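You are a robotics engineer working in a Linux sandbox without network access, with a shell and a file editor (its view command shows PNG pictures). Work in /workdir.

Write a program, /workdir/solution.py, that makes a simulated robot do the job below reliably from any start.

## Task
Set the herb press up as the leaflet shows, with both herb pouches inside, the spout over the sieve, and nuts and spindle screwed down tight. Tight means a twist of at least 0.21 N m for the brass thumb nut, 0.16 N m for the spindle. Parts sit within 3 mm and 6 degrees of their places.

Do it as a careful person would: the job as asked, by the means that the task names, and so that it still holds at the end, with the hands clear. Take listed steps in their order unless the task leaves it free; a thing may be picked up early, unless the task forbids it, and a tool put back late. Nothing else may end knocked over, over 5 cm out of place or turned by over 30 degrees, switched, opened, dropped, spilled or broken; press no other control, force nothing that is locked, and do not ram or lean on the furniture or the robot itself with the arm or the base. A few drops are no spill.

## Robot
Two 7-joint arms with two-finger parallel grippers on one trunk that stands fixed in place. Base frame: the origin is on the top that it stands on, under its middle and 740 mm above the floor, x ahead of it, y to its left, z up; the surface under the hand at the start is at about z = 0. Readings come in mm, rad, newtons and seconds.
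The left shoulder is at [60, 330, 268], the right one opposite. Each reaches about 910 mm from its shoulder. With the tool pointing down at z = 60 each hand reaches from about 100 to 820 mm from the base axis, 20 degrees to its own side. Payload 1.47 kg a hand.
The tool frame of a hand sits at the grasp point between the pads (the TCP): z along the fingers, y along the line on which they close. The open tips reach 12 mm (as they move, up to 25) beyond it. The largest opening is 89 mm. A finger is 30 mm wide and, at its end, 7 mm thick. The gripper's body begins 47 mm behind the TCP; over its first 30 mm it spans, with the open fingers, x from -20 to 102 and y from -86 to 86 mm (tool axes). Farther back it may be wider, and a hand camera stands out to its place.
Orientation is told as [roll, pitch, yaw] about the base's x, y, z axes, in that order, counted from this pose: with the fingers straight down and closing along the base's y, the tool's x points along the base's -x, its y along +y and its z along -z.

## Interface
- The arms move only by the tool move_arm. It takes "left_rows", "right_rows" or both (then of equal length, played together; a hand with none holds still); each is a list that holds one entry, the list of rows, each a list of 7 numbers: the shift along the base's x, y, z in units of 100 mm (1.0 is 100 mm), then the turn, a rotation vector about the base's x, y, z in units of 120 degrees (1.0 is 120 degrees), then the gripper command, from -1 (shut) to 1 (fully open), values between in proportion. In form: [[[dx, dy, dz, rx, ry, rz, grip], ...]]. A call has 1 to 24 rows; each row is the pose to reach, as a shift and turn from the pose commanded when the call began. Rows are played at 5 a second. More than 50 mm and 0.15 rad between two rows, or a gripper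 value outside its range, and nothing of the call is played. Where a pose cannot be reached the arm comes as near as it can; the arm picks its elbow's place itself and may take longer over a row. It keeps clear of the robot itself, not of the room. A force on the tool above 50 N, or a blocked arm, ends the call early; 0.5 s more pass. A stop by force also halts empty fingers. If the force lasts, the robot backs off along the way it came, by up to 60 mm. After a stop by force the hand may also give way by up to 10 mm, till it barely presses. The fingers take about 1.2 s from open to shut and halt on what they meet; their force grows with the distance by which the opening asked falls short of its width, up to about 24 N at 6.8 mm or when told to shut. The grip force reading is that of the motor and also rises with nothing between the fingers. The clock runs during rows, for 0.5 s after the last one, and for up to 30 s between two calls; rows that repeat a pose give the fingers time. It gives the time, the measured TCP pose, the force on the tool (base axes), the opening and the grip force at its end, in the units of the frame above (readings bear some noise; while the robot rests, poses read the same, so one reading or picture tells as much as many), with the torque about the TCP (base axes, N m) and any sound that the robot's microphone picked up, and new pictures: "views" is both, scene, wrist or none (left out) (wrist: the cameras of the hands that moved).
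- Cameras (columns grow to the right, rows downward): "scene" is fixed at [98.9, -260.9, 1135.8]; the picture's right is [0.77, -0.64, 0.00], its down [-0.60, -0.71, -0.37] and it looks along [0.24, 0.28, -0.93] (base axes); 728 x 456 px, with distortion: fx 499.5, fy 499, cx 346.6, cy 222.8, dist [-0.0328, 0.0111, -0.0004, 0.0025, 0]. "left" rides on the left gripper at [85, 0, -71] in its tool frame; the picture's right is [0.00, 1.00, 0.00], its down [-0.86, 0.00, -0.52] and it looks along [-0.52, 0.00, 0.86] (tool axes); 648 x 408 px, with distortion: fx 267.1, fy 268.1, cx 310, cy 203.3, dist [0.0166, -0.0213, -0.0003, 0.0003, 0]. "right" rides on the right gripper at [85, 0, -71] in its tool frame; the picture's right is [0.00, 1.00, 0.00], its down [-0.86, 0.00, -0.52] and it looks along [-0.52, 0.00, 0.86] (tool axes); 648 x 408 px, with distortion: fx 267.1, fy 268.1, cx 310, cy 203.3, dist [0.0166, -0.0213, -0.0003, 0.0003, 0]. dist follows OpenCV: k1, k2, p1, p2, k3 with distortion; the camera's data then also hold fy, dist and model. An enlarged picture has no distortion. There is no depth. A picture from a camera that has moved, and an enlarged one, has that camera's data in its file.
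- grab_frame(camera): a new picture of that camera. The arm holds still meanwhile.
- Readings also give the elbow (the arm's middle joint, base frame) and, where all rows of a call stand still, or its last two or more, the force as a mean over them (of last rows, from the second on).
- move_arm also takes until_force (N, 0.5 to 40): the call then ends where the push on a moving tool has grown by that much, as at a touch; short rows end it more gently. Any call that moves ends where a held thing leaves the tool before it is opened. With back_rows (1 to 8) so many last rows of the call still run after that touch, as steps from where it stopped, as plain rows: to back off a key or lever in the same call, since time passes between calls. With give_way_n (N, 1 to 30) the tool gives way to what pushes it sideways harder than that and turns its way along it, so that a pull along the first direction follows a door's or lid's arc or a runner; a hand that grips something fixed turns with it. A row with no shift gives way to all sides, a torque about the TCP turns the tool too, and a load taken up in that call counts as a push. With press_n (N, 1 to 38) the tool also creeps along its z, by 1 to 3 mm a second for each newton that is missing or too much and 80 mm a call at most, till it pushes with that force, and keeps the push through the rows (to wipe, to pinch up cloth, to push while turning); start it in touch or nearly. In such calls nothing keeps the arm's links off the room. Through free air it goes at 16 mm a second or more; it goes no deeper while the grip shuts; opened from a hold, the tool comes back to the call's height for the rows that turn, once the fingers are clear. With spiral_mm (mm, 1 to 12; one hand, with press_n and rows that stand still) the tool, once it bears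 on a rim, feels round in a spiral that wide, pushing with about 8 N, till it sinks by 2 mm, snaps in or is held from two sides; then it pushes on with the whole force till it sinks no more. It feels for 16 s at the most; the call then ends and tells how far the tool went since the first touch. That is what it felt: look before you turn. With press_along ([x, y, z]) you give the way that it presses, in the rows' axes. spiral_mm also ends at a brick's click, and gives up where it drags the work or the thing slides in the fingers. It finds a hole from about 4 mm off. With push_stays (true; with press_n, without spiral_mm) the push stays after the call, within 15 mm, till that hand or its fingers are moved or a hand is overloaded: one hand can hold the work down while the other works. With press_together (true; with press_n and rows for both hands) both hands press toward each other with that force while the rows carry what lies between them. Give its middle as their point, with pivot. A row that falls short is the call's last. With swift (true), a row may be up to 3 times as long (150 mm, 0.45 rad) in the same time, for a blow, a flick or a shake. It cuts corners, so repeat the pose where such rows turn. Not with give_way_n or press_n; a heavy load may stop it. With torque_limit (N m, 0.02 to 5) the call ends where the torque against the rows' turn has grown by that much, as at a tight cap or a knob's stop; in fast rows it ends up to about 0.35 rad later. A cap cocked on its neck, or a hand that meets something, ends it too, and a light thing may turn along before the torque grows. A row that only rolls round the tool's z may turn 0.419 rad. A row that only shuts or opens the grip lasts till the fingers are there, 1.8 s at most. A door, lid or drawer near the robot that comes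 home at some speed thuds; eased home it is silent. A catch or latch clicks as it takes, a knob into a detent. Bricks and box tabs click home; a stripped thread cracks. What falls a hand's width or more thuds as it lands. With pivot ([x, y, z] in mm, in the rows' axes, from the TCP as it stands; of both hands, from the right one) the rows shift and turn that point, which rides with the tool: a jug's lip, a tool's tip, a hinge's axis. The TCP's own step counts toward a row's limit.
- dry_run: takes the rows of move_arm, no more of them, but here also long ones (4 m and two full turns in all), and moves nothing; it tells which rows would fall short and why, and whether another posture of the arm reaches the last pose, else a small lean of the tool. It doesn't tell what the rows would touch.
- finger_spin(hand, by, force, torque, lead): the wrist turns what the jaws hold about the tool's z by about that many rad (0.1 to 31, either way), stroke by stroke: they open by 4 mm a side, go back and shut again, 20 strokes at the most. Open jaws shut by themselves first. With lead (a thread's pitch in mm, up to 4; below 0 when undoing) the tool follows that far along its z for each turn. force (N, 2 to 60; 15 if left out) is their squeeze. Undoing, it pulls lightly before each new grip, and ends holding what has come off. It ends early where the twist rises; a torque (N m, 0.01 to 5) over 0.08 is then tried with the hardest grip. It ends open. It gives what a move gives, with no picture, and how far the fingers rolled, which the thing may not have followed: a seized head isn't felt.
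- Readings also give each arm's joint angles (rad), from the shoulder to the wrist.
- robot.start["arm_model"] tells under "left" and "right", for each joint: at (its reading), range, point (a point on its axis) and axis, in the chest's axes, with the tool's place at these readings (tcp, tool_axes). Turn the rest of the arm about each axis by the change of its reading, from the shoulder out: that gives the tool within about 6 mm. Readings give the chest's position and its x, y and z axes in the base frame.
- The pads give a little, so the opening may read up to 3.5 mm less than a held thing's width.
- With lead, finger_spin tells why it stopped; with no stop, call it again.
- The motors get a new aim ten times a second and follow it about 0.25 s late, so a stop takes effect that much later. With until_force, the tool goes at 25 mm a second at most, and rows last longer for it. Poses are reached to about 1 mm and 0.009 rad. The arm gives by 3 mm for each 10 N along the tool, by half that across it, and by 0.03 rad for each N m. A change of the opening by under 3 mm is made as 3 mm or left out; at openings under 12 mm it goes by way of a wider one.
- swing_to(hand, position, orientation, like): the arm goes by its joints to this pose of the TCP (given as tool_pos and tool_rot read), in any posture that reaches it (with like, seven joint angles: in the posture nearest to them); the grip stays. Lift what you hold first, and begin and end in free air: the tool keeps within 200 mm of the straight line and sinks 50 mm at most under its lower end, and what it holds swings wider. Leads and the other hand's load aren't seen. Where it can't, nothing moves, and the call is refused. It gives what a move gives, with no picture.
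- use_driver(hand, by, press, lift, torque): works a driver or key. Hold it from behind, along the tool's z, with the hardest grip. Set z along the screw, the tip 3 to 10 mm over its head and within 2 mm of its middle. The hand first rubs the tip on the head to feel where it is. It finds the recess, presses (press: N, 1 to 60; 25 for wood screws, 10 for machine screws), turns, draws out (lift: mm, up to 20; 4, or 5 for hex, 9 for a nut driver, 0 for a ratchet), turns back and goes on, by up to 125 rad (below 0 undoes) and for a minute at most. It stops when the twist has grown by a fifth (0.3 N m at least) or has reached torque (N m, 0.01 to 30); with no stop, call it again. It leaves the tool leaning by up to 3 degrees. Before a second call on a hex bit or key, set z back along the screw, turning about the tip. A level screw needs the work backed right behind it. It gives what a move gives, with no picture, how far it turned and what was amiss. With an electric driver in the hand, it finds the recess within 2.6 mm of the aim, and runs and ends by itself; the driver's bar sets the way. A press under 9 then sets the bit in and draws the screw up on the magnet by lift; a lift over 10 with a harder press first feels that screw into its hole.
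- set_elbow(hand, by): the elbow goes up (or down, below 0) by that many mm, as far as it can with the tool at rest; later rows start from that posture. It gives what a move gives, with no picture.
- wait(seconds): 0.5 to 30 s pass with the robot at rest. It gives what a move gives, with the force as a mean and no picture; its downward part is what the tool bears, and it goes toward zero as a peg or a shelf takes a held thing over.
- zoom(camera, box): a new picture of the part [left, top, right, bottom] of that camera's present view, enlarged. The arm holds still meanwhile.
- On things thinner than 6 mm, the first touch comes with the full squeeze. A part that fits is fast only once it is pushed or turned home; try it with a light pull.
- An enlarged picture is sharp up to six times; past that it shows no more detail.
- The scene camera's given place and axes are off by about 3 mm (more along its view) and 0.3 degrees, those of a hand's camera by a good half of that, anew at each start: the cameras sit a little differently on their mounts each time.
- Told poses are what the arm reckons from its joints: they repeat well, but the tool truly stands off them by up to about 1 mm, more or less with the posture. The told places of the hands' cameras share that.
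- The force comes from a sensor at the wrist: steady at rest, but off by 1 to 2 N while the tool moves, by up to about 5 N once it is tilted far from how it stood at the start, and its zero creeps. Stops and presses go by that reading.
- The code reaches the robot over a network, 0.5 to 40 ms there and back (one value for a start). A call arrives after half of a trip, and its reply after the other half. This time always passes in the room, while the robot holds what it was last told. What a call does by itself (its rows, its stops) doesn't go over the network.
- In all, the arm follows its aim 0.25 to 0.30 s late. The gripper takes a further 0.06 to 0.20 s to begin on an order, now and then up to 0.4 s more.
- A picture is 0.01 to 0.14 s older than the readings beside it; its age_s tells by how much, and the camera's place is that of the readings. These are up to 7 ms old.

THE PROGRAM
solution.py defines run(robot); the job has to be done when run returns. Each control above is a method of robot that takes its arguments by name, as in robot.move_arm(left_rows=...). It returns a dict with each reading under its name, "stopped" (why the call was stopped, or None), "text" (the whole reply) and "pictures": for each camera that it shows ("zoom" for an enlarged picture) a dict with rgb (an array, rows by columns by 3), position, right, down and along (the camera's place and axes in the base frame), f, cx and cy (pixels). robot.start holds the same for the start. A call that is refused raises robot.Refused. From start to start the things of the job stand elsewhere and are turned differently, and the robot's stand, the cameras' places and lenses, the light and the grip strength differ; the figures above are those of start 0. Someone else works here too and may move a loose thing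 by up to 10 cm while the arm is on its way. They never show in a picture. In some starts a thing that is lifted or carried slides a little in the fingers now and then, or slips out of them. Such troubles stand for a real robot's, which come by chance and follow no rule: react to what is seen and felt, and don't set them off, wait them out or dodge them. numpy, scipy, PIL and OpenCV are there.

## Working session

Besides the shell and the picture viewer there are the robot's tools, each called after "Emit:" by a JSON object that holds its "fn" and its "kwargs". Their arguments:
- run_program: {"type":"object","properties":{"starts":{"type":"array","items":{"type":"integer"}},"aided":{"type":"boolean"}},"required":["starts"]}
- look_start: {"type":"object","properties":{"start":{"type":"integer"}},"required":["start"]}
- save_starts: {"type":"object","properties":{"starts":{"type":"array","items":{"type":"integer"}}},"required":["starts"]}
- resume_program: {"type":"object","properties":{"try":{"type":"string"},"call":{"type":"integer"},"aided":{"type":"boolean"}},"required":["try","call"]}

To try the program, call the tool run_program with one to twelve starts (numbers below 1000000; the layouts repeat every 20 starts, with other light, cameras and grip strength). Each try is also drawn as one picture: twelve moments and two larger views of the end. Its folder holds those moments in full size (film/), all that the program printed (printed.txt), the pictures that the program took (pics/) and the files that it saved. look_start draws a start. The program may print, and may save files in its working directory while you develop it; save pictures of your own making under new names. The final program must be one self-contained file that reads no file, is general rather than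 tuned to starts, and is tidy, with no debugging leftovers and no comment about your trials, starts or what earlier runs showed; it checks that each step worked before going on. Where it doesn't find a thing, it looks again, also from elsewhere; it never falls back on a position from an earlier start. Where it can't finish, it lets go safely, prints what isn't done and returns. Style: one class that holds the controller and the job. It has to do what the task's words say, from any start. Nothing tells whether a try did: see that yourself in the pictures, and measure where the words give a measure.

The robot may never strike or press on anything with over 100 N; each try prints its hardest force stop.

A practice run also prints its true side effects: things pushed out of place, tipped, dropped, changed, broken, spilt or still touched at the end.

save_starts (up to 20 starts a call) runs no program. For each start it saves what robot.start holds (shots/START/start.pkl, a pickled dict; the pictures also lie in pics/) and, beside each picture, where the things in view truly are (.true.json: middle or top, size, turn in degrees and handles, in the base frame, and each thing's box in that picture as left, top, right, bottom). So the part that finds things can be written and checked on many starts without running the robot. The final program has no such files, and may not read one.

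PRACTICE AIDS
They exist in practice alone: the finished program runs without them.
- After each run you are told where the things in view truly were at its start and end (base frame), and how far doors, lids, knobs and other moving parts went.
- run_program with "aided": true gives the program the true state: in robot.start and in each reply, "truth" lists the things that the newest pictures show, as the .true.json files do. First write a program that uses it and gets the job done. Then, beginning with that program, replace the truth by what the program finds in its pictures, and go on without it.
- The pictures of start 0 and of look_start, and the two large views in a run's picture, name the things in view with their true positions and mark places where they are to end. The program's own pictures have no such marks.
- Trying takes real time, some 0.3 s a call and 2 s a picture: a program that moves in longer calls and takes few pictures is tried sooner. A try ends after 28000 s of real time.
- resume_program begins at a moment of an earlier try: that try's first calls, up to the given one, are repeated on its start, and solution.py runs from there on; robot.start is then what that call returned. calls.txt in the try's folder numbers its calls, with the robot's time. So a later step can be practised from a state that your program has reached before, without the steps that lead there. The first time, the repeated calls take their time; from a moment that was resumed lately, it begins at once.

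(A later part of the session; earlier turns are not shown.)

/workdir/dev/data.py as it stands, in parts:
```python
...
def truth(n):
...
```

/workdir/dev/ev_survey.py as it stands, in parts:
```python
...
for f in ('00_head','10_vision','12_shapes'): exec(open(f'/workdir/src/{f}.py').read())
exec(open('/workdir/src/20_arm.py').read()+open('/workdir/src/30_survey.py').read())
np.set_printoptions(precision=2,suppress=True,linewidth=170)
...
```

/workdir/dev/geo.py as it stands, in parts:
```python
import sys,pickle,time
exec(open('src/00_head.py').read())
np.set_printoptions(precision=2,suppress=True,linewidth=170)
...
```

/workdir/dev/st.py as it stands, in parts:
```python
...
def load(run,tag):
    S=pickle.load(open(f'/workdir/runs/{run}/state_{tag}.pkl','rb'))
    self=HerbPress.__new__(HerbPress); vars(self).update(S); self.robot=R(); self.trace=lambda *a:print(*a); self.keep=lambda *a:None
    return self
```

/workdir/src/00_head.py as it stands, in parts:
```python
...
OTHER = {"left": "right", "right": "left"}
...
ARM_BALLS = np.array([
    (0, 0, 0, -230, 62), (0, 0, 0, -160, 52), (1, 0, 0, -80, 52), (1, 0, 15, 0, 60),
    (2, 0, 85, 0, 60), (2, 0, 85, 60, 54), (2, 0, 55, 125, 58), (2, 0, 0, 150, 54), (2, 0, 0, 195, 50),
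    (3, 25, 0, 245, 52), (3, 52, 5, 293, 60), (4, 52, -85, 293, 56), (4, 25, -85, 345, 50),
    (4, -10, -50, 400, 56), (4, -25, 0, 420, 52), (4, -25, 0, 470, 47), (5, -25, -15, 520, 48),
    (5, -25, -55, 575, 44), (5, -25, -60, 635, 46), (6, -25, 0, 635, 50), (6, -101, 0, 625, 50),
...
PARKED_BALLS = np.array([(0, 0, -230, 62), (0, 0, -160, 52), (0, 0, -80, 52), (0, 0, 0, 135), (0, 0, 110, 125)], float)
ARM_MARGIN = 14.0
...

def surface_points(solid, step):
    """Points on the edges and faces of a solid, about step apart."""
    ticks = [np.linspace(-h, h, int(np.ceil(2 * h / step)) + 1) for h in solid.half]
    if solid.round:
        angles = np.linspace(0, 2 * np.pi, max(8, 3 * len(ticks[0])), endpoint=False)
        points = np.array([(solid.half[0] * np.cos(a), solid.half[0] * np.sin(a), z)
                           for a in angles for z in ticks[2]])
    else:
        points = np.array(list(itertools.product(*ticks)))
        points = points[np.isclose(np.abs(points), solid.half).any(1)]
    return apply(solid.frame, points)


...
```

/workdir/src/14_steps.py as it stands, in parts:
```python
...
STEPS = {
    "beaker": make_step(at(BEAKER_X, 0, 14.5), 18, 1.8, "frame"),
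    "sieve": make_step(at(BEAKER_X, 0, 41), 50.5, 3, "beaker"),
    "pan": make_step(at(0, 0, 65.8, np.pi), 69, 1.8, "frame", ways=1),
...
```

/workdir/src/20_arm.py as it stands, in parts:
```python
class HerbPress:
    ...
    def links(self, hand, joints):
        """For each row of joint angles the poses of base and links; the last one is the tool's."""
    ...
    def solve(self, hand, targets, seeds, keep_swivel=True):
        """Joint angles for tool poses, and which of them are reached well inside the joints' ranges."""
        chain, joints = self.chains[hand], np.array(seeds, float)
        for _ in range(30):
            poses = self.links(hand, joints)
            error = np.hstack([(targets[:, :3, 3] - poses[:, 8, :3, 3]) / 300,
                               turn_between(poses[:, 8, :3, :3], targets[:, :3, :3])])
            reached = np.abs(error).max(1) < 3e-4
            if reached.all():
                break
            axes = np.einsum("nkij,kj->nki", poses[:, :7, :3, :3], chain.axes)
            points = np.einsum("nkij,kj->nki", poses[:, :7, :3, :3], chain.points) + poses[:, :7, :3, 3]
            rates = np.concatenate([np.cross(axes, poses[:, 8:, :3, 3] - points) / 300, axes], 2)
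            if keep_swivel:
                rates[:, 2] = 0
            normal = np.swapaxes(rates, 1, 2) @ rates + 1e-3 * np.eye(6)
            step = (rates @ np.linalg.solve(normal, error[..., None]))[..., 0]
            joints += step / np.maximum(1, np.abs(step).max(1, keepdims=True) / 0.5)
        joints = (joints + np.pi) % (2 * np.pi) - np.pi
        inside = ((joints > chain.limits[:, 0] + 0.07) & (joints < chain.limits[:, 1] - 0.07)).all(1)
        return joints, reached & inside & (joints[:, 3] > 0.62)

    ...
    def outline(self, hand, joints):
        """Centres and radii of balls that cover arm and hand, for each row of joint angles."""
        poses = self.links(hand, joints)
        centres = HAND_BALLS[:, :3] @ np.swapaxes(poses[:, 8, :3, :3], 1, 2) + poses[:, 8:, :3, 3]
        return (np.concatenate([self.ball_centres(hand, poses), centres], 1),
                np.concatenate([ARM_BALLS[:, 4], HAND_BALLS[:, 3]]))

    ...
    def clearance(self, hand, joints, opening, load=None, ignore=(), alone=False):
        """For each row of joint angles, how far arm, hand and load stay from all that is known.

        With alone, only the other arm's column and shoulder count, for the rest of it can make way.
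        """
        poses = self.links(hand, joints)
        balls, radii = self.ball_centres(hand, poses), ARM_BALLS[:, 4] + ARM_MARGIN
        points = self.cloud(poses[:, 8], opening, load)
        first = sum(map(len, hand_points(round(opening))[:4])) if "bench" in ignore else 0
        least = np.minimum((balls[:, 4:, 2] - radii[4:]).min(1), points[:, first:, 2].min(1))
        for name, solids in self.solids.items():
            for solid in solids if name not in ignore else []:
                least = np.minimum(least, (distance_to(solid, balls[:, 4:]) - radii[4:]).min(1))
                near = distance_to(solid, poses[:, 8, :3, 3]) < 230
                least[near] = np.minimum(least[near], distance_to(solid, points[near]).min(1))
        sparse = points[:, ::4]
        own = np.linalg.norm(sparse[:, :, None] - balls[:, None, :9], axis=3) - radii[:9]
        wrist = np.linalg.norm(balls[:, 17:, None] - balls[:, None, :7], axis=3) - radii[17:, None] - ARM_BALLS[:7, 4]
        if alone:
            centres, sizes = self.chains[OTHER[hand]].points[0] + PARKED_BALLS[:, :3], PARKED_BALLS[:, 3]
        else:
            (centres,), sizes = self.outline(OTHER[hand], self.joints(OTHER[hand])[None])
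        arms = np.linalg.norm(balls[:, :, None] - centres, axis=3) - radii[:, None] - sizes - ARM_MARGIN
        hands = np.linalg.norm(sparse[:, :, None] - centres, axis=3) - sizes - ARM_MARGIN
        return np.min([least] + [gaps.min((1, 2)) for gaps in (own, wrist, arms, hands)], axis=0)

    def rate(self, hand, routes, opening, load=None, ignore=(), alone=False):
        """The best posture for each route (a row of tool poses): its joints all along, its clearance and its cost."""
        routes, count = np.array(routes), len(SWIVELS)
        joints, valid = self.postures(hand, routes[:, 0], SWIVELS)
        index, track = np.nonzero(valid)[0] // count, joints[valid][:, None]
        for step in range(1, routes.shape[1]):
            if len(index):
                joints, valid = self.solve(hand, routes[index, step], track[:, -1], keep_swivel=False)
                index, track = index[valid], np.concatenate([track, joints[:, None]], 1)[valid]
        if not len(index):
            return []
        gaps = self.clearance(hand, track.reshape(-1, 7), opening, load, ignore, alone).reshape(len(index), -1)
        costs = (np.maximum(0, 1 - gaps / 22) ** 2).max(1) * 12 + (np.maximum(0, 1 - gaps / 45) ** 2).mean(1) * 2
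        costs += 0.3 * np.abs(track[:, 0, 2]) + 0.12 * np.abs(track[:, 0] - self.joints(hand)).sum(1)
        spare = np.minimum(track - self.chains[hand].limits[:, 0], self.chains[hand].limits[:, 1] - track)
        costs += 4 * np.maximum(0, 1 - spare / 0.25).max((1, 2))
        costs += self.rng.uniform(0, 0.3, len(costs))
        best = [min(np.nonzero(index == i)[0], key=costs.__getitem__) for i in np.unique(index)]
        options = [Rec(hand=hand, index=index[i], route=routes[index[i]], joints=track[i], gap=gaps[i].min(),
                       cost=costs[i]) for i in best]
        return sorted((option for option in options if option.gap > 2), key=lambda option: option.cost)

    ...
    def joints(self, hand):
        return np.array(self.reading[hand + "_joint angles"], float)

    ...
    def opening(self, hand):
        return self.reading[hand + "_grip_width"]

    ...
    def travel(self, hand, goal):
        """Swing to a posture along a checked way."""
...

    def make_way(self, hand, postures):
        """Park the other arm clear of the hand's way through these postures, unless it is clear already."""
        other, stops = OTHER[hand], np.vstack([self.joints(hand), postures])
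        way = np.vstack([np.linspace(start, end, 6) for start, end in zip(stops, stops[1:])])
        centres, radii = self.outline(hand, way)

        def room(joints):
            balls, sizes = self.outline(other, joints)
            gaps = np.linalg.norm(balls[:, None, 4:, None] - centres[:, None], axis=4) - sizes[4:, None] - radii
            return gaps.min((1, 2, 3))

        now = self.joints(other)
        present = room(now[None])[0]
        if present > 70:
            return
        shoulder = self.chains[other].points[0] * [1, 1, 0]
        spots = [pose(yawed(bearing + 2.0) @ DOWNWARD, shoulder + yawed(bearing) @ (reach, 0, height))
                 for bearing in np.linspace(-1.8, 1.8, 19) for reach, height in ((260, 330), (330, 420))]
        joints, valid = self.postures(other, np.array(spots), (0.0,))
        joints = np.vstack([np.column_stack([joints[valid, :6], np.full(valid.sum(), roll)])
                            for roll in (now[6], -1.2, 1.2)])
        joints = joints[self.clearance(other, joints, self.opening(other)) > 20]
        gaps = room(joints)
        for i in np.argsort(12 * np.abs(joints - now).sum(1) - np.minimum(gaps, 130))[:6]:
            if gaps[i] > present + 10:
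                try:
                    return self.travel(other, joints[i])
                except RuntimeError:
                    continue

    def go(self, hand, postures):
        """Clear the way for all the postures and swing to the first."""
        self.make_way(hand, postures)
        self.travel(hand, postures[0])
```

```bash
cd /workdir; cat dev/t_plan.py dev/an13.py dev/tail_common.py dev/t_job.py dev/fake.py dev/data.py dev/st.py dev/show.py; cat build.sh
```

```text
# offline: is there a plan for every part in every layout?
import sys,pickle,time; sys.path.insert(0,'/workdir'); sys.path.insert(0,'/workdir/dev')
from solution import *
from data import truth
class R: pass
def setup(n):
    r=R(); r.start=pickle.load(open(f'/workdir/shots/{n}/start.pkl','rb')); self=HerbPress(r); cnt={}
    self.trace=lambda *a:None
    for t in truth(n):
        k=t['kind']; c=t['c']; name=k
        if k in('pouch','nut'): cnt[k]=cnt.get(k,0)+1; name=f'{k} {cnt[k]}'
        if k=='spindle':
            if t['tilt']<20: P=at(c[0],c[1],4)
            else:
                a=SPY(t); P=at(c[0]-35*np.cos(a),c[1]-35*np.sin(a),0,a)@lying(np.pi/2,22.5)
        elif k=='crossbar': P=at(c[0],c[1],0,t['yaw']+np.pi/2)
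        elif k=='leaflet': P=at(c[0]-96,c[1],0,t['yaw']+np.pi/2)
        else: P=at(c[0],c[1],30 if k=='nut' else 0,t['yaw'])
        self.note(name,P)
    F=self.places['frame']; self.solids['room']=placed(F,ROOM); self.note('block',F@at(89.5,-290,0))
    # a robot that only swings
    def call(name,**a):
        assert name=='swing_to'; h=a['hand']; self.reading=dict(self.reading); self.reading[h+'_joint angles']=a['like']; self.reading[h+'_tool_pos']=a['position']; self.reading[h+'_tool_rot']=a['orientation']; self.swings+=1
        return {'stopped':None}
    self.call=call; self.swings=0
    return self
SPY=lambda t:t['yaw']+np.pi/2
def walk(self,name,take,put):
    h=take.hand; self.go(h,np.vstack([take.joints,put.joints])); self.reading=dict(self.reading); self.reading[h+'_grip_width']=take.grasp.width
    self.forget(name); self.load[h]=placed(np.linalg.inv(take.grasp.tool),SHAPES[kind_of(name)].solids)
    try: self.travel(h,put.joints[0])
    finally:
        self.load[h]=None; self.note(name,self.places.get(put.step.base,np.eye(4))@put.seat)
        self.reading[h+'_grip_width']=take.grasp.width+11
        j=self.solve(h,shifted(put.route[-1],(min(put.step.depth,15)+45)*UP)[None],put.joints[-1:])[0][0]; self.reading[h+'_joint angles']=j
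if __name__=='__main__':
  for n in map(int,sys.argv[1:]):
    self=setup(n); out=[]; t0=time.time()
    for name in STEPS:
        if name not in self.places: out.append(name+' ?'); continue
        for _ in range(4):
            plans=self.plans_ahead(name); was=self.last_seen[name][:2].round()
            plan = plans[0] if plans and plans[0][0].gap > 8 else self.plan_relocation(name) or next(iter(plans), None)
            if not plan: out.append(f'{name} NONE {was}'); break
            t,p=plan; txt=f'{t.hand[0]}{t.gap:.0f}/{p.gap:.0f}'
            if p.step.base is None: out.append(f'[MOVE {name} {was} {txt} tilt {np.pi-lean(t.route[0]):.2f} w{t.grasp.width:.0f}+{t.spare} to {p.seat[:2,3].round()}]')
            elif p.step is INTO_HOLE: out.append(f'STAND {txt} {np.pi-lean(t.route[0]):.1f}')
            elif t.gap<15: out.append(f'{name} {txt}')
            try: walk(self,name,t,p)
            except RuntimeError as e: out.append(f'!!{name}: {e}'); self.note(name,self.places.get(p.step.base,np.eye(4))@p.seat)
            if p.step is STEPS[name]: break
        self.note(name,self.places['frame']@STEPS[name].seat); self.in_press.append(name)
    print(n,round(time.time()-t0),'s',self.swings,'swings',' '.join(out),flush=True)
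exec(open('/workdir/dev/t_plan.py').read().split("if __name__")[0])
def why(self,hand,q):
    o=self.opening(hand); L=self.load[hand]; allg=self.clearance(hand,q[None],o,L)[0]; S=self.solids; r={}
    self.solids={}; r['robot']=self.clearance(hand,q[None],o,L)[0]; r['alone']=self.clearance(hand,q[None],o,L,alone=True)[0]
    for k in S:
        self.solids={k:S[k]}; g=self.clearance(hand,q[None],o,L,alone=True)[0]
        if g<min(r['alone'],20): r[k]=g
    self.solids=S; return {k:round(v) for k,v in r.items()}
fw=HerbPress.find_way
def find_way(self,hand,goal):
    try: return fw(self,hand,goal)
    except RuntimeError as e:
        print('   ',e,'\n      from',self.joints(hand),self.links(hand,self.joints(hand)[None])[0,8,:3,3].round(),why(self,hand,self.joints(hand)),'\n      to',goal,self.links(hand,goal[None])[0,8,:3,3].round(),why(self,hand,goal),'other',self.joints(OTHER[hand]),self.links(OTHER[hand],self.joints(OTHER[hand])[None])[0,8,:3,3].round()); raise
HerbPress.find_way=find_way
for n in map(int,sys.argv[1:]):
    self=setup(n); print(n)
    try:
      for name in STEPS:
        for _ in range(4):
            plans=self.plans_ahead(name)
            t,p = plans[0] if plans and plans[0][0].gap > 8 else self.plan_relocation(name) or next(iter(plans), None)
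            walk(self,name,t,p)
            if p.step is STEPS[name]: break
        self.in_press.append(name)
    except RuntimeError as e: print('  ',name,e)


# ---- dev only
import time, pickle, json, traceback
np.set_printoptions(precision=2, suppress=True, linewidth=200)
T0=time.time()
def dump(name,obj): pickle.dump(obj,open(name+'.pkl','wb'))
KEPT=[]; LOG=[]
def _trace(self,*a):
    a=list(a)
    if a and isinstance(a[-1],dict): a[-1]=str(a[-1].get('stopped'))[:160]
    LOG.append(f"{self.reading['t']:.0f} "+' '.join(str(x) for x in a))
    open('log.txt','a').write(LOG[-1]+'\n')
def _keep(self,tag,shot,what):
    if tag=='snap':
        shot.index=len(KEPT)
        KEPT.append(dict(pic=what,tool=shot.tool,w=self.opening(shot.hand),hand=shot.hand,mount=self.mount[shot.hand].copy(),items=[],t=self.reading['t'],places=dict(self.places),held=self.held and dict(vars(self.held),place=self.held.place.copy())))
        _trace(self,'  [shot',shot.index,']')
    else:
        KEPT[shot.index]['items']+=what; KEPT[shot.index]['mount']=np.linalg.inv(shot.told)@shot.camera
HerbPress.trace=_trace; HerbPress.keep=_keep
def save_state(self,tag):
    dump('state_'+tag,dict({k:v for k,v in vars(self).items() if k!='robot'},reading={k:v for k,v in self.reading.items() if k!='pictures'}))
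def probe(self,hand,name):
    """turn in small steps and read the twist"""
    self.set_opening(hand,0); self.call('wait',seconds=0.5); out=[(self.opening(hand),self.reading[hand+'_moment'][2])]; z0=self.reading[hand+'_moment'][2]
    for k in range(8):
        self.play(hand,[((0,0,0),(0,0,-0.012))]*3); out.append(round(self.reading[hand+'_moment'][2],3))
        if abs(self.reading[hand+'_moment'][2])>0.32: break
    self.trace('   probe',out,self.force(hand))
HerbPress.probe=probe
_install=HerbPress.install
def install(self,name):
    save_state(self,name); return _install(self,name)
HerbPress.install=install
_tighten=HerbPress.tighten
def tighten(self,name):
    save_state(self,'tighten '+name); return _tighten(self,name)
HerbPress.tighten=tighten
def run(robot):
    self=HerbPress(robot)
    try: self.run()
    except Exception as e: print(traceback.format_exc()[-500:])
    dump('kept',KEPT); print('real',round(time.time()-T0))
import pickle,sys,numpy as np
sys.path.insert(0,'/workdir')
import solution as S
from scipy.spatial.transform import Rotation
import json
def truth(n):
    T={}
    for c in ('scene','left','right'):
        for t in json.load(open(f'/workdir/shots/{n%20}/pics/000_{c}.true.json'))['things']: T[(t['name'],tuple(t['centre']))]=t
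    extra={8:[('red sieve',125,175,11)],9:[],11:[('white plunger',129,-216,18)]}
    return list(T.values())+[dict(name=e[0],centre=list(e[1:]),yaw=0,tilt=0) for e in extra.get(n%20,[])]
class Fake:
    class Refused(Exception): pass
    def __init__(s,n):
        s.start=pickle.load(open(f'/workdir/shots/{n}/start.pkl','rb')); s.start['truth']=truth(n); s.r=dict(s.start)
    def swing_to(s,hand,position,orientation,like):
        s.r=dict(s.r); s.r[hand+'_tool_pos']=position; s.r[hand+'_tool_rot']=orientation; s.r[hand+'_joint angles']=like; return s.r
    def wait(s,seconds): return s.r
    def zoom(s,camera,box): return dict(pictures=dict(zoom=None))
if __name__=='__main__':
    S.dump=lambda *a:None
    for n in map(int,sys.argv[1:]): S.run(Fake(n))
import pickle,glob,json,re,numpy as np
NAMES={'white beaker':'beaker','red sieve':'sieve','drip pan':'pan','drain disc':'disc','perforated sleeve':'sleeve','herb pouch':'pouch','white plunger':'plunger','green crossbar':'crossbar','brass thumb nut':'nut','spindle':'spindle','press frame':'frame','press leaflet':'leaflet'}
def truth(n):
    T={}
    for c in ('scene','left','right'):
        for t in json.load(open(f'/workdir/shots/{n%20}/pics/000_{c}.true.json'))['things']: T[(t['name'],tuple(t['centre']))]=t
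    extra={8:[('red sieve',125,175,11)],9:[('drain disc',93,155,5)],11:[('white plunger',129,-216,18)]}
    L=list(T.values())+[dict(name=e[0],centre=list(e[1:]),yaw=0,tilt=0) for e in extra.get(n%20,[])]
    out=[]
    for t in L:
        if t['name'] not in NAMES: continue
        k=NAMES[t['name']]; c=np.array(t['centre'],float); yaw=np.radians(t['yaw'])
        if k=='frame': c[0]+=27.5; yaw=0
        if k=='pan': yaw-=np.pi/2; c[:2]-=15.4*np.array([np.cos(yaw),np.sin(yaw)])
        out.append(dict(kind=k,c=c,yaw=yaw,tilt=t['tilt'],raw=t))
    return out
def surveys():
    for d in sorted(glob.glob('/workdir/runs/007_start*'),key=lambda s:int(s.split('start')[1])):
        yield int(d.split('start')[1]),pickle.load(open(d+'/data.pkl','rb'))
import sys,pickle,time; sys.path.insert(0,'/workdir'); sys.path.insert(0,'/workdir/dev')
from solution import *
class R:
    class Refused(Exception): pass
def load(run,tag):
    S=pickle.load(open(f'/workdir/runs/{run}/state_{tag}.pkl','rb'))
    self=HerbPress.__new__(HerbPress); vars(self).update(S); self.robot=R(); self.trace=lambda *a:print(*a); self.keep=lambda *a:None
    return self
# usage: show.py run shots [cols] [scale] [raw]
exec(open('/workdir/dev/vz.py').read())
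K=pickle.load(open(f'/workdir/runs/{sys.argv[1]}/kept.pkl','rb'))
ims=[]
for i in map(int,sys.argv[2].split(',')):
    d=K[i]; s=shot_of(d,d['mount'])
    items=[] if 'raw' in sys.argv else d['items']
    sol=lambda but:[x for n,P in list(d['places'].items())+list(d['items']) if n!=but and n not in('leaflet',) for x in placed(P,SHAPES[kind_of(n)].solids)]
    im=draw(s,[(SHAPES[kind_of(n)],P,sol(n)) for n,P in items],2); cv2.putText(im,str(i),(5,30),0,1,(0,255,255),2); ims.append(im)
sheet(ims,int(sys.argv[3]) if len(sys.argv)>3 else 2,w=int(sys.argv[4]) if len(sys.argv)>4 else 900)
#!/bin/bash
cd /workdir; cat src/*.py dev/tail_common.py dev/$1.py > solution.py; python -c "import solution"
```

View /workdir/start0/pics/000_scene.png

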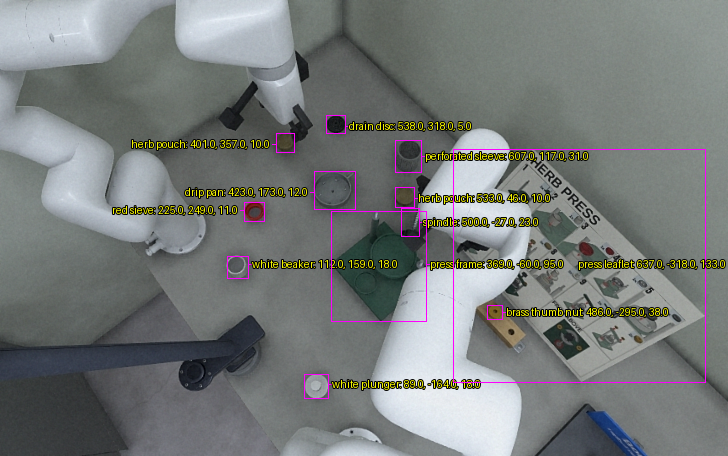

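```bash
cd /workdir; ./build.sh t_job; python - <<'E'
import pickle
s=pickle.load(open('shots/0/start.pkl','rb'))
import numpy as np
np.set_printoptions(precision=2,suppress=True)
for h in ('left','right'):
    m=s['arm_model'][h]; print(h,np.array(m['range']).tolist(),np.array(m['at']),np.array(m['axis'])[0],np.array(m['point'])[:2])
import sys; sys.path.insert(0,'dev')
from data import truth
for n in range(20):
    print(n,' '.join(f"{t['kind'][:5]}({t['c'][0]:.0f},{t['c'][1]:.0f})" for t in truth(n) if t['kind']!='leaflet'))
E
timeout 500 python dev/t_plan.py 3 4 2>&1 | tail
```

```text
left [[-3.05433, 3.05433], [-2.02458, 2.05949], [-3.05433, 3.05433], [-0.05236, 3.15905], [-3.05433, 3.05433], [-1.65806, 3.10669], [-3.05433, 3.05433]] [ 0.77 -0.61 -0.23  2.17 -0.13  1.57 -2.56] [ 0.  0. -1.] [[ 60. 330.   0.]
 [ 60. 330.   0.]]
right [[-3.05433, 3.05433], [-2.02458, 2.05949], [-3.05433, 3.05433], [-0.05236, 3.15905], [-3.05433, 3.05433], [-1.65806, 3.10669], [-3.05433, 3.05433]] [ 0.65 -0.12 -0.14  2.03 -0.02  1.23 -2.63] [0. 0. 1.] [[  60. -330.    0.]
 [  60. -330.    0.]]
0 beake(112,159) sieve(225,249) pan(408,172) disc(538,318) sleev(607,117) pouch(401,357) pouch(533,46) plung(89,-164) cross(363,-290) nut(486,-245) nut(486,-295) spind(500,-27) frame(396,-60)
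1 beake(159,146) sieve(301,346) pan(309,221) disc(553,293) sleev(527,143) pouch(495,40) pouch(417,297) plung(155,-201) cross(342,-181) nut(436,-145) nut(436,-195) spind(249,-138) frame(346,40)
2 beake(224,173) sieve(342,89) pan(572,-11) disc(119,213) sleev(607,131) pouch(180,58) pouch(479,139) plung(233,-198) cross(329,-270) nut(486,-245) nut(486,-295) spind(432,-462) frame(396,-60)
3 beake(192,52) sieve(595,523) pan(111,524) disc(351,618) sleev(441,404) pouch(628,343) pouch(548,276) plung(206,373) cross(317,6) nut(486,55) nut(485,-42) spind(473,-126) frame(396,240)
4 beake(513,263) sieve(425,308) pan(393,214) disc(506,160) sleev(648,80) pouch(176,-2) pouch(179,209) plung(410,-277) cross(332,-394) nut(486,-245) nut(486,-295) spind(143,-238) frame(396,-60)
5 beake(198,30) sieve(263,135) pan(557,4) disc(522,325) sleev(388,122) pouch(493,176) pouch(196,306) plung(187,-108) cross(256,-296) nut(486,-245) nut(486,-295) spind(385,-376) frame(396,-60)
6 beake(346,281) sieve(208,30) pan(320,123) disc(114,172) sleev(346,-221) pouch(422,289) pouch(510,159) plung(192,-119) cross(304,-319) nut(486,-245) nut(485,-295) spind(503,-8) frame(396,-60)
7 beake(203,-142) sieve(238,287) pan(428,143) disc(246,121) sleev(146,106) pouch(430,284) pouch(564,189) plung(177,-324) cross(343,-223) nut(486,-245) nut(486,-295) spind(588,-11) frame(396,-60)
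8 beake(342,345) pan(326,161) disc(268,304) sleev(437,159) pouch(597,79) pouch(161,82) plung(86,-100) cross(326,-458) nut(436,-295) nut(436,-345) spind(448,-38) frame(346,-110) sieve(125,175)
9 beake(123,49) sieve(338,365) pan(301,198) sleev(411,141) pouch(415,28) pouch(537,134) plung(101,-36) cross(233,-240) nut(386,-195) nut(386,-245) spind(369,-372) frame(296,-10) disc(93,155)
10 beake(427,262) sieve(123,201) pan(312,199) disc(275,359) sleev(425,133) pouch(523,205) pouch(616,270) plung(207,-234) cross(142,21) nut(436,-195) nut(436,-245) spind(288,-380) frame(346,-10)
11 beake(444,113) sieve(115,-1) pan(291,91) disc(234,235) sleev(570,8) pouch(469,-124) pouch(334,331) cross(232,-315) nut(386,-295) nut(386,-345) spind(356,-431) frame(296,-110) plung(129,-216)
12 beake(674,48) sieve(272,204) pan(410,101) disc(123,148) sleev(524,27) pouch(353,275) pouch(612,245) plung(284,-223) cross(350,-317) nut(486,-245) nut(486,-295) spind(486,-350) frame(396,-60)
13 beake(497,112) sieve(77,153) pan(359,262) disc(186,443) sleev(513,211) pouch(501,335) pouch(441,410) plung(165,165) cross(266,-263) nut(436,-145) nut(436,-195) spind(322,-147) frame(346,40)
14 beake(255,230) sieve(164,-18) pan(365,186) disc(486,253) sleev(583,-34) pouch(563,127) pouch(515,342) plung(285,-255) cross(400,-320) nut(486,-245) nut(486,-295) spind(483,-500) frame(396,-60)
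15 beake(380,74) sieve(577,-64) pan(467,251) disc(248,286) sleev(502,-55) pouch(449,128) pouch(275,63) plung(172,-178) cross(233,-422) nut(436,-295) nut(436,-345) spind(358,-293) frame(346,-110)
16 beake(196,42) sieve(201,214) pan(361,378) disc(231,-113) sleev(558,257) pouch(545,33) pouch(466,116) plung(263,-232) cross(401,-361) nut(486,-245) nut(486,-295) spind(505,-389) frame(396,-60)
17 beake(377,293) sieve(117,209) pan(361,134) disc(510,158) sleev(476,48) pouch(461,-135) pouch(182,-32) plung(177,-414) cross(315,-382) nut(436,-295) nut(436,-345) spind(420,-446) frame(346,-110)
18 beake(190,116) sieve(258,195) pan(431,161) disc(117,-14) sleev(597,-15) pouch(542,80) pouch(657,122) plung(352,-398) cross(257,-239) nut(486,-245) nut(486,-295) spind(423,-301) frame(396,-60)
19 beake(134,-110) sieve(253,215) pan(259,92) disc(374,249) sleev(408,84) pouch(517,100) plung(186,-323) cross(351,-390) nut(436,-295) nut(436,-345) spind(431,-435) frame(346,-110)
```

```bash
cd /workdir; cat > /tmp/h.py <<'E'
import faulthandler,sys; faulthandler.dump_traceback_later(60,exit=True)
sys.argv=['x','3']
exec(open('/workdir/dev/t_plan.py').read())
E
python /tmp/h.py 2>&1 | tail -20; uptime; ps aux --sort=-%cpu | head -5
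```

```text
 01:54:07 up  3:12,  0 users,  load average: 0.66, 0.62, 0.42
USER       PID %CPU %MEM    VSZ   RSS TTY      STAT START   TIME COMMAND
root         1  0.2  0.3  65380 13244 ?        S<Ll Dec27   0:31 /process_api --firecracker-init --addr 0.0.0.0:2024 --max-ws-buffer-size 32768 --block-local-connections --log-vsock-port 5002 --control-vsock-port 5001 --listen-vsock-port 2024 --tcp-readiness-only --auth-required
root      4291  0.2  0.0      0     0 ?        I    01:53   0:00 [kdamond.0]
root      3611  0.0  0.0      0     0 ?        I    01:15   0:00 [kworker/0:1-events]
```

```bash
cd /workdir; /usr/bin/time -v python -X faulthandler dev/t_plan.py 3 2>&1 | tail -30; python -X faulthandler dev/t_plan.py 3; echo rc $?; free -m
```

```text
bash: line 118: /usr/bin/time: No such file or directory
rc 137
               total        used        free      shared  buff/cache   available
Mem:            3984         218        3874          13          30        3765
Swap:              0           0           0bash:  4312 Killed                     python -X faulthandler dev/t_plan.py 3
```

```bash
cd /workdir; python - <<'E'
import re
p='src/00_head.py'; s=open(p).read()
s=s.replace('''def surface_points(solid, step):''','''def ball_gap(first, first_radii, second, second_radii):
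    """The least gap between two sets of balls, for each row of such sets."""
    squares = (first ** 2).sum(-1)[..., None] + (second ** 2).sum(-1)[..., None, :] - 2 * first @ np.swapaxes(second, -1, -2)
    return (np.sqrt(np.abs(squares)) - np.reshape(first_radii, (-1, 1)) - second_radii).min((-1, -2))


def surface_points(solid, step):''')
s=s.rstrip('\n')+'\n\n\n'
open(p,'w').write(s)
p='src/20_arm.py'; s=open(p).read()
old=s[s.index('        sparse = points[:, ::4]'):s.index('    def rate(')]
new='''        if alone:
            centres, sizes = self.chains[OTHER[hand]].points[0] + PARKED_BALLS[:, :3], PARKED_BALLS[:, 3]
        else:
            (centres,), sizes = self.outline(OTHER[hand], self.joints(OTHER[hand])[None])
        return np.min([least, ball_gap(points[:, ::4], 0, balls[:, :9], radii[:9]),
                       ball_gap(balls[:, 17:], radii[17:], balls[:, :7], ARM_BALLS[:7, 4]),
                       ball_gap(balls, radii, centres, sizes + ARM_MARGIN),
                       ball_gap(points[:, ::4], 0, centres, sizes + ARM_MARGIN)], axis=0)

'''
s=s.replace(old,new)
s=s.replace('''        poses = self.links(hand, joints)
        balls, radii = self.ball_centres''','''        if len(joints) > 200:
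            return np.concatenate([self.clearance(hand, part, opening, load, ignore, alone)
                                   for part in np.array_split(joints, len(joints) // 200 + 1)])
        poses = self.links(hand, joints)
        balls, radii = self.ball_centres''')
open(p,'w').write(s)
E
./build.sh t_job; (timeout 560 python dev/t_plan.py 0 1 2 3 4 5 6 7 8 9 > /tmp/p1.txt 2>&1 &  timeout 560 python dev/t_plan.py 10 11 12 13 14 15 16 17 18 19 > /tmp/p2.txt 2>&1; wait); cat /tmp/p1.txt /tmp/p2.txt
```

```text
0 19 s 107 swings [MOVE beaker [112. 159.] l44/33 tilt 0.50 w44+16 to [230. 110.]] [MOVE sieve [225. 249.] l38/38 tilt 0.50 w47+16 to [230. 130.]] [MOVE plunger [  89. -164.] r47/35 tilt 0.50 w22+16 to [250. 130.]] [MOVE spindle [471. -46.] r21/33 tilt 0.30 w11+16 to [314. 226.]] STAND l20/27 0.6
1 17 s 109 swings [MOVE beaker [159. 146.] l46/35 tilt 0.30 w44+16 to [430. 200.]] !!beaker: the right arm finds no clear way [MOVE plunger [ 155. -201.] r38/39 tilt 0.50 w22+16 to [510.  60.]] [MOVE spindle [ 276. -116.] l26/59 tilt 0.00 w50+16 to [589. 180.]] STAND l38/36 0.4
2 9 s 92 swings [MOVE disc [119. 213.] l28/31 tilt 0.50 w49+16 to [370. 230.]] [MOVE spindle [ 464. -476.] r20/53 tilt 0.00 w50+16 to [529. 150.]] STAND r36/23 0.8
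3 22 s 97 swings [MOVE pan [121. 536.] l54/54 tilt 0.15 w5+16 to [310. 420.]] [MOVE plunger [206. 373.] l48/32 tilt 0.50 w22+16 to [230.  80.]] STAND l13/36 0.4
4 8 s 81 swings [MOVE pouch 2 [179. 209.] l30/36 tilt 0.50 w46+16 to [410. 250.]] STAND r20/36 0.6
5 9 s 94 swings pan r11/6 [MOVE pouch 2 [196. 306.] l36/29 tilt 0.50 w46+16 to [250. 150.]] [MOVE crossbar [ 256. -296.] l27/45 tilt 0.30 w28+16 to [510. 170.]] STAND r29/24 0.6
6 9 s 86 swings !!beaker: the right arm has no room where it is to go [MOVE disc [114. 172.] l31/31 tilt 0.50 w49+16 to [270. 250.]] disc r12/12 STAND l23/32 0.8
7 13 s 103 swings [MOVE sieve [238. 287.] l38/38 tilt 0.50 w47+16 to [270. 250.]] sieve r13/18 [MOVE plunger [ 177. -324.] r23/43 tilt 0.50 w22+16 to [310. 150.]] STAND r36/22 0.8
8 14 s 40 swings [MOVE sieve [125. 175.] l24/30 tilt 0.50 w47+16 to [250.  45.]] !!pan: the right arm has no room where it is to go [MOVE disc [268. 304.] r25/43 tilt 0.30 w49+16 to [310. 225.]] !!disc: the right arm has no room where it is to go !!disc: the right arm has no room where it is to go !!pouch 2: the right arm finds no clear way !!crossbar: the right arm has no room where it is to go !!nut 1: the right arm finds no clear way !!nut 2: the right arm finds no clear way STAND r21/28 0.8 !!spindle: the right arm has no room where it is to go !!spindle: the right arm finds no clear way
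9 17 s 109 swings [MOVE beaker [123.  49.] r28/33 tilt 0.30 w44+16 to [510.  15.]] [MOVE disc [ 93. 155.] l23/31 tilt 0.50 w49+16 to [450. 295.]] [MOVE plunger [101. -36.] l11/61 tilt 0.30 w22+16 to [390. 195.]] [MOVE crossbar [ 233. -240.] l19/45 tilt 0.30 w28+16 to [450. 155.]] STAND r11/20 0.4
10 19 s 113 swings [MOVE sieve [123. 201.] l38/38 tilt 0.50 w47+16 to [430. 295.]] [MOVE disc [275. 359.] l49/45 tilt 0.30 w49+16 to [270. 215.]] [MOVE plunger [ 207. -234.] r37/37 tilt 0.50 w22+16 to [ 310. -205.]] [MOVE crossbar [142.  21.] l3/31 tilt 0.50 w28+16 to [350. 195.]] [MOVE spindle [ 264. -354.] r53/48 tilt 0.30 w50+16 to [ 326. -261.]] STAND r36/37 0.8
11 17 s 82 swings [MOVE sieve [115.  -1.] l14/38 tilt 0.50 w47+16 to [410. 205.]] [MOVE disc [234. 235.] l30/47 tilt 0.30 w49+16 to [370.  85.]] pouch 1 l14/34 [MOVE plunger [ 129. -216.] r28/48 tilt 0.50 w22+16 to [470. -75.]] !!plunger: the right arm has no room where it is to go [MOVE crossbar [ 232. -315.] r27/41 tilt 0.50 w28+16 to [290. 105.]] !!crossbar: the right arm has no room where it is to go !!crossbar: the right arm has no room where it is to go !!nut 1: the right arm finds no clear way !!nut 2: the right arm finds no clear way STAND r10/31 0.6 !!spindle: the right arm has no room where it is to go
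12 8 s 85 swings beaker l11/13 [MOVE disc [123. 148.] r20/44 tilt 0.30 w49+16 to [270. 150.]] !!pouch 1: the right arm has no room where it is to go nut 2 r13/17
13 16 s 100 swings [MOVE sieve [ 77. 153.] l26/32 tilt 0.30 w47+16 to [ 230. -120.]] !!sieve: the left arm finds no clear way [MOVE disc [186. 443.] l31/31 tilt 0.50 w49+16 to [370. 240.]] [MOVE plunger [165. 165.] l19/42 tilt 0.30 w22+16 to [310. 240.]] STAND l19/36 0.6
14 5 s 75 swings beaker r8/13 STAND r13/37 0.8
15 17 s 52 swings !!beaker: the right arm has no room where it is to go !!pan: the right arm has no room where it is to go [MOVE disc [248. 286.] l42/42 tilt 0.30 w49+16 to [510. 245.]] [MOVE plunger [ 172. -178.] r40/61 tilt 0.30 w22+16 to [410. 145.]] !!plunger: the right arm has no room where it is to go [MOVE crossbar [ 233. -422.] r34/41 tilt 0.50 w28+16 to [330.  85.]] !!crossbar: the right arm has no room where it is to go !!crossbar: the left arm has no room where it is to go nut 1 r12/17 !!nut 1: the right arm finds no clear way !!nut 2: the right arm finds no clear way [MOVE spindle [ 382. -267.] l24/32 tilt 0.00 w11+16 to [454. -91.]] !!spindle: the left arm has no room where it is to go STAND r18/27 0.6 !!spindle: the right arm has no room where it is to go !!spindle: the right arm finds no clear way
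16 8 s 73 swings [MOVE sieve [201. 214.] l36/26 tilt 0.50 w47+16 to [310. 150.]] plunger l15/34 spindle NONE [ 475. -408.]
17 10 s 37 swings [MOVE sieve [117. 209.] l3/29 tilt 0.50 w47+16 to [430. 245.]] !!sieve: the left arm finds no clear way !!sieve: the right arm has no room where it is to go !!pan: the right arm has no room where it is to go [MOVE plunger [ 177. -414.] r39/48 tilt 0.50 w22+16 to [510. -95.]] !!plunger: the right arm has no room where it is to go !!plunger: the left arm has no room where it is to go !!crossbar: the right arm finds no clear way !!nut 1: the right arm finds no clear way !!nut 2: the right arm finds no clear way STAND r9/7 0.4 !!spindle: the right arm finds no clear way !!spindle: the right arm finds no clear way
18 8 s 86 swings [MOVE disc [117. -14.] r18/28 tilt 0.50 w49+16 to [290. 230.]] nut 1 r14/17 STAND r12/30 0.8
19 23 s 44 swings sieve r13/18 !!sieve: the right arm has no room where it is to go pouch 2 ? [MOVE plunger [ 186. -323.] r34/37 tilt 0.50 w22+16 to [290. 105.]] !!plunger: the right arm has no room where it is to go !!plunger: the right arm has no room where it is to go [MOVE crossbar [ 351. -390.] r11/47 tilt 0.15 w28+16 to [510. -35.]] !!crossbar: the right arm finds no clear way !!crossbar: the left arm has no room where it is to go !!nut 1: the right arm finds no clear way !!nut 2: the right arm finds no clear way [MOVE spindle [ 396. -436.] r6/59 tilt 0.00 w50+16 to [589.  65.]] !!spindle: the right arm finds no clear way STAND l32/25 0.8 !!spindle: the left arm has no room where it is to go !!spindle: the right arm finds no clear way
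```

```bash
cd /workdir; (timeout 500 python dev/an13.py 8 15 17 6 > /tmp/p1.txt 2>&1 &  timeout 500 python dev/an13.py 19 12 1 13 11 > /tmp/p2.txt 2>&1; wait); cat /tmp/p1.txt /tmp/p2.txt
```

```text
8
    the right arm has no room where it is to go 
      from [ 0.   -0.45  0.    1.92 -0.    1.67 -2.46] [ 390. -330.  420.] {'robot': 62, 'alone': 194} 
      to [ 1.1   0.55  0.    1.62 -0.    0.97 -1.85] [334. 204. 115.] {'robot': -95, 'alone': 50} other [ 1.13  0.18  0.    2.12  0.    0.84 -2.01] [ 267. -110.  129.]
   pan the right arm has no room where it is to go
15
    the right arm has no room where it is to go 
      from [ 1.03 -0.36 -0.35  1.98 -0.12  1.51 -2.44] [ 373. -121.  368.] {'robot': 136, 'alone': 194} 
      to [ 0.9   0.28  0.    2.01  0.    0.85 -2.29] [380.  74. 120.] {'robot': -33, 'alone': 108} other [ 0.45 -0.35 -0.09  2.16 -0.03  1.33 -2.77] [416. 202. 308.]
   beaker the right arm has no room where it is to go
17
    the left arm finds no clear way 
      from [ 1.13  0.22  0.    2.15  0.    0.77 -2.01] [ 267. -110.  103.] {'robot': 82, 'alone': 82} 
      to [ 0.21 -0.85  0.45  2.99  0.53  1.48  0.23] [120. 209. 118.] {'robot': 7, 'alone': 7, 'room': 4} other [ 0.   -0.45  0.    1.91 -0.    1.67 -2.42] [ 390. -330.  420.]
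   sieve the left arm finds no clear way
6
    the right arm has no room where it is to go 
      from [ 1.09 -0.41 -0.41  2.12 -0.16  1.4  -2.41] [ 370. -128.  326.] {'robot': 194, 'alone': 194} 
      to [ 1.13  0.83  0.    1.13 -0.    1.18 -2.37] [346. 281. 120.] {'robot': -5, 'alone': 50} other [-0.4  -0.75  0.    2.38 -0.    1.52 -2.73] [300. 431. 330.]
   beaker the right arm has no room where it is to go
19
    the right arm has no room where it is to go 
      from [-1.6  -0.45  0.    1.92 -0.    1.67 -2.41] [  50. -660.  420.] {'robot': 86, 'alone': 194} 
      to [ 1.23  0.48  0.    1.74 -0.    0.93 -2.52] [253. 215. 114.] {'robot': -110, 'alone': 21} other [ 1.13  0.22  0.    2.15  0.    0.77 -2.01] [ 267. -110.  103.]
   sieve the right arm has no room where it is to go
12
    the right arm has no room where it is to go 
      from [ 0.68 -0.07 -0.    2.26 -0.    0.95  2.77] [396. -60. 182.] {'robot': 163, 'alone': 163} 
      to [1.12 0.83 0.   1.16 0.   1.15 2.67] [353. 275. 110.] {'robot': -4, 'alone': 85} other [-0.2  -0.45  0.    1.91  0.    1.67 -2.15] [383. 396. 420.]
   pouch 1 the right arm has no room where it is to go
1
    the right arm finds no clear way 
      from [ 0.96  0.71  0.    1.34 -0.    1.09 -2.35] [430. 200. 120.] {'robot': 80, 'alone': 80} 
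      to [ 0.61  0.1   0.45  2.4  -0.07  0.65 -2.03] [267.  40.  82.] {'robot': 42, 'alone': 42, 'frame': 5} other [-0.4  -0.75  0.    2.38  0.    1.52  1.41] [299. 431. 330.]
   beaker the right arm finds no clear way
13
    the left arm finds no clear way 
      from [ 1.02 -0.9  -0.7   2.24 -0.53  1.66 -2.65] [363. 362. 330.] {'robot': 181, 'alone': 181, 'room': -16} 
      to [ 2.42 -0.99 -0.9   2.87 -0.66  1.44 -2.71] [ 77. 155. 117.] {'robot': 44, 'alone': 44} other [-1.8  -0.45  0.    1.92  0.    1.67 -2.08] [ -15. -651.  420.]
   sieve the left arm finds no clear way
11
    the right arm has no room where it is to go 
      from [-1.8  -0.45  0.    1.92  0.    1.67 -2.63] [ -15. -651.  420.] {'robot': 86, 'alone': 194} 
      to [ 2.1  -0.96 -0.9   2.84 -0.56  1.62  0.41] [ 130. -212.  128.] {'robot': -58, 'alone': 48} other [ 1.08  0.12 -0.    1.96  0.    1.06  0.03] [ 296. -110.  208.]
   plunger the right arm has no room where it is to go
```

```bash
cd /workdir; python - <<'E'
p='src/20_arm.py'; s=open(p).read()
old=s[s.index('    def make_way('):s.index('    def go(')]
new='''    def make_way(self, hand, postures):
        """Park the other arm clear of the hand's way through these postures, unless it is clear already."""
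        other, stops = OTHER[hand], np.vstack([self.joints(hand), postures])
        way = np.vstack([np.linspace(start, end, 6) for start, end in zip(stops, stops[1:])])
        centres, radii = self.outline(hand, way)
        swivel, tilt, bearing, bend = self.rng.uniform((-1.4, -0.8, -1.6, 0.9), (1.4, 0.4, 1.0, 2.4), (500, 4)).T
        now = self.joints(other)
        joints = np.column_stack([bearing - swivel, tilt, swivel, bend, 0 * tilt, np.pi - tilt - bend, now[6] + 0 * tilt])
        joints = np.vstack([now, joints[self.clearance(other, joints, self.opening(other)) > 22]])
        balls, sizes = self.outline(other, joints)
        gaps = np.min([ball_gap(balls[:, 4:], sizes[4:], some, radii) for some in centres], axis=0)
        costs = 12 * np.abs(joints - now).sum(1) - np.minimum(gaps, 110) + 0.3 * np.maximum(0, 300 - balls[:, -2, 2])
        for i in np.argsort(costs)[:8] if gaps[0] < 70 else ():
            try:
                return self.travel(other, joints[i])
            except RuntimeError:
                continue

'''
s=s.replace(old,new); open(p,'w').write(s)
p='src/14_steps.py'; s=open(p).read()
s=s.replace('18, 1.8, "frame"),','18, 1.8, "frame", aside=-15),').replace('50.5, 3, "beaker"),','50.5, 3, "beaker", aside=-15),')
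open(p,'w').write(s)
E
./build.sh t_job; (timeout 560 python dev/t_plan.py 0 1 2 3 4 5 6 7 8 9 > /tmp/p1.txt 2>&1 &  timeout 560 python dev/t_plan.py 10 11 12 13 14 15 16 17 18 19 > /tmp/p2.txt 2>&1; wait); cat /tmp/p1.txt /tmp/p2.txt | sed 's/ tilt / t/g; s/MOVE //g'
```

```text
0 19 s 109 swings [beaker [112. 159.] l44/33 t0.50 w44+16 to [230. 110.]] !!beaker: the left arm finds no clear way [sieve [225. 249.] l31/32 t0.50 w47+16 to [250. 130.]] [plunger [  89. -164.] l22/48 t0.50 w22+16 to [450. 150.]] [spindle [471. -46.] l21/52 t0.30 w11+16 to [526. 206.]] STAND l10/24 0.4
1 17 s 97 swings [beaker [159. 146.] l46/35 t0.30 w44+16 to [430. 200.]] [plunger [ 155. -201.] r38/27 t0.50 w22+16 to [410. 240.]] [spindle [ 276. -116.] r26/51 t0.00 w50+16 to [ 231. -160.]] STAND r19/37 0.8
2 13 s 101 swings [disc [119. 213.] l28/31 t0.50 w49+16 to [370. 250.]] [spindle [ 464. -476.] r20/51 t0.00 w50+16 to [309. 130.]] STAND l26/25 1.0
3 22 s 90 swings [pan [121. 536.] l54/54 t0.15 w5+16 to [310. 420.]] [plunger [206. 373.] l48/32 t0.50 w22+16 to [230.  80.]] STAND l13/36 0.4
4 8 s 83 swings [pouch 2 [179. 209.] l30/36 t0.50 w46+16 to [430. 190.]] STAND r42/31 0.6
5 10 s 86 swings pan r11/6 [pouch 2 [196. 306.] l36/36 t0.50 w46+16 to [410. 150.]] [crossbar [ 256. -296.] l27/29 t0.30 w28+16 to [ 290. -270.]] STAND r29/24 0.6
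6 9 s 87 swings [disc [114. 172.] l31/31 t0.50 w49+16 to [270. 250.]] disc r12/12 STAND l23/32 0.8
7 12 s 100 swings [sieve [238. 287.] l38/22 t0.50 w47+16 to [ 370. -330.]] [plunger [ 177. -324.] r23/44 t0.50 w22+16 to [370. 150.]] STAND l36/34 0.8
8 13 s 97 swings [sieve [125. 175.] l24/22 t0.50 w47+16 to [370.  45.]] [disc [268. 304.] r25/35 t0.30 w49+16 to [290.  85.]] STAND r21/28 0.8
9 16 s 100 swings [beaker [123.  49.] l29/43 t0.30 w44+16 to [470. 275.]] [disc [ 93. 155.] l23/31 t0.50 w49+16 to [430. 295.]] [plunger [101. -36.] l11/44 t0.30 w22+16 to [270. 195.]] [crossbar [ 233. -240.] r21/40 t0.30 w28+16 to [ 250. -225.]] STAND r11/20 0.4
10 20 s 115 swings [sieve [123. 201.] l38/38 t0.50 w47+16 to [430. 295.]] [disc [275. 359.] l49/47 t0.30 w49+16 to [350. 275.]] [plunger [ 207. -234.] r52/57 t0.50 w22+16 to [ 250. -205.]] [crossbar [142.  21.] l3/31 t0.50 w28+16 to [270. 195.]] [spindle [ 264. -354.] r53/51 t0.30 w50+16 to [429. 195.]] STAND l27/33 0.8
11 17 s 108 swings [sieve [115.  -1.] l11/54 t0.30 w47+16 to [450. 125.]] [disc [234. 235.] l30/47 t0.30 w49+16 to [290. 105.]] pouch 1 r14/29 [plunger [ 129. -216.] r28/48 t0.50 w22+16 to [470. -75.]] [crossbar [ 232. -315.] r27/31 t0.50 w28+16 to [290. 105.]] STAND r10/24 0.6
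12 9 s 85 swings beaker l11/13 [disc [123. 148.] r20/44 t0.30 w49+16 to [290. 150.]] nut 2 r13/17
13 16 s 99 swings [sieve [ 77. 153.] l26/32 t0.30 w47+16 to [ 230. -120.]] [disc [186. 443.] l31/31 t0.50 w49+16 to [390. 300.]] [plunger [165. 165.] l51/61 t0.30 w22+16 to [390. 240.]] STAND l19/36 0.6
14 6 s 81 swings beaker r8/13 STAND r13/30 0.8
15 16 s 110 swings [disc [248. 286.] r21/38 t0.30 w49+16 to [330. 205.]] [plunger [ 172. -178.] r23/47 t0.30 w22+16 to [330.  85.]] [crossbar [ 233. -422.] r31/31 t0.50 w28+16 to [410. 145.]] nut 1 r12/17 [spindle [ 382. -267.] r24/43 t0.00 w11+16 to [406.  49.]] STAND r47/36 0.4
16 8 s 67 swings [sieve [201. 214.] l36/27 t0.50 w47+16 to [330. 170.]] plunger l15/34 spindle NONE [ 475. -408.]
17 10 s 89 swings [sieve [117. 209.] l3/23 t0.50 w47+16 to [230.  85.]] !!sieve: the left arm finds no clear way [plunger [ 177. -414.] r39/48 t0.50 w22+16 to [510. -55.]] STAND r9/7 0.4
18 9 s 88 swings [disc [117. -14.] r18/31 t0.50 w49+16 to [250. 130.]] nut 1 r14/17 STAND r12/37 0.8
19 12 s 100 swings sieve r13/18 pouch 2 ? [plunger [ 186. -323.] r34/43 t0.50 w22+16 to [510. -35.]] [crossbar [ 351. -390.] r11/47 t0.15 w28+16 to [510.  25.]] [spindle [ 396. -436.] r6/51 t0.00 w50+16 to [234. 161.]] STAND r14/36 0.4
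```

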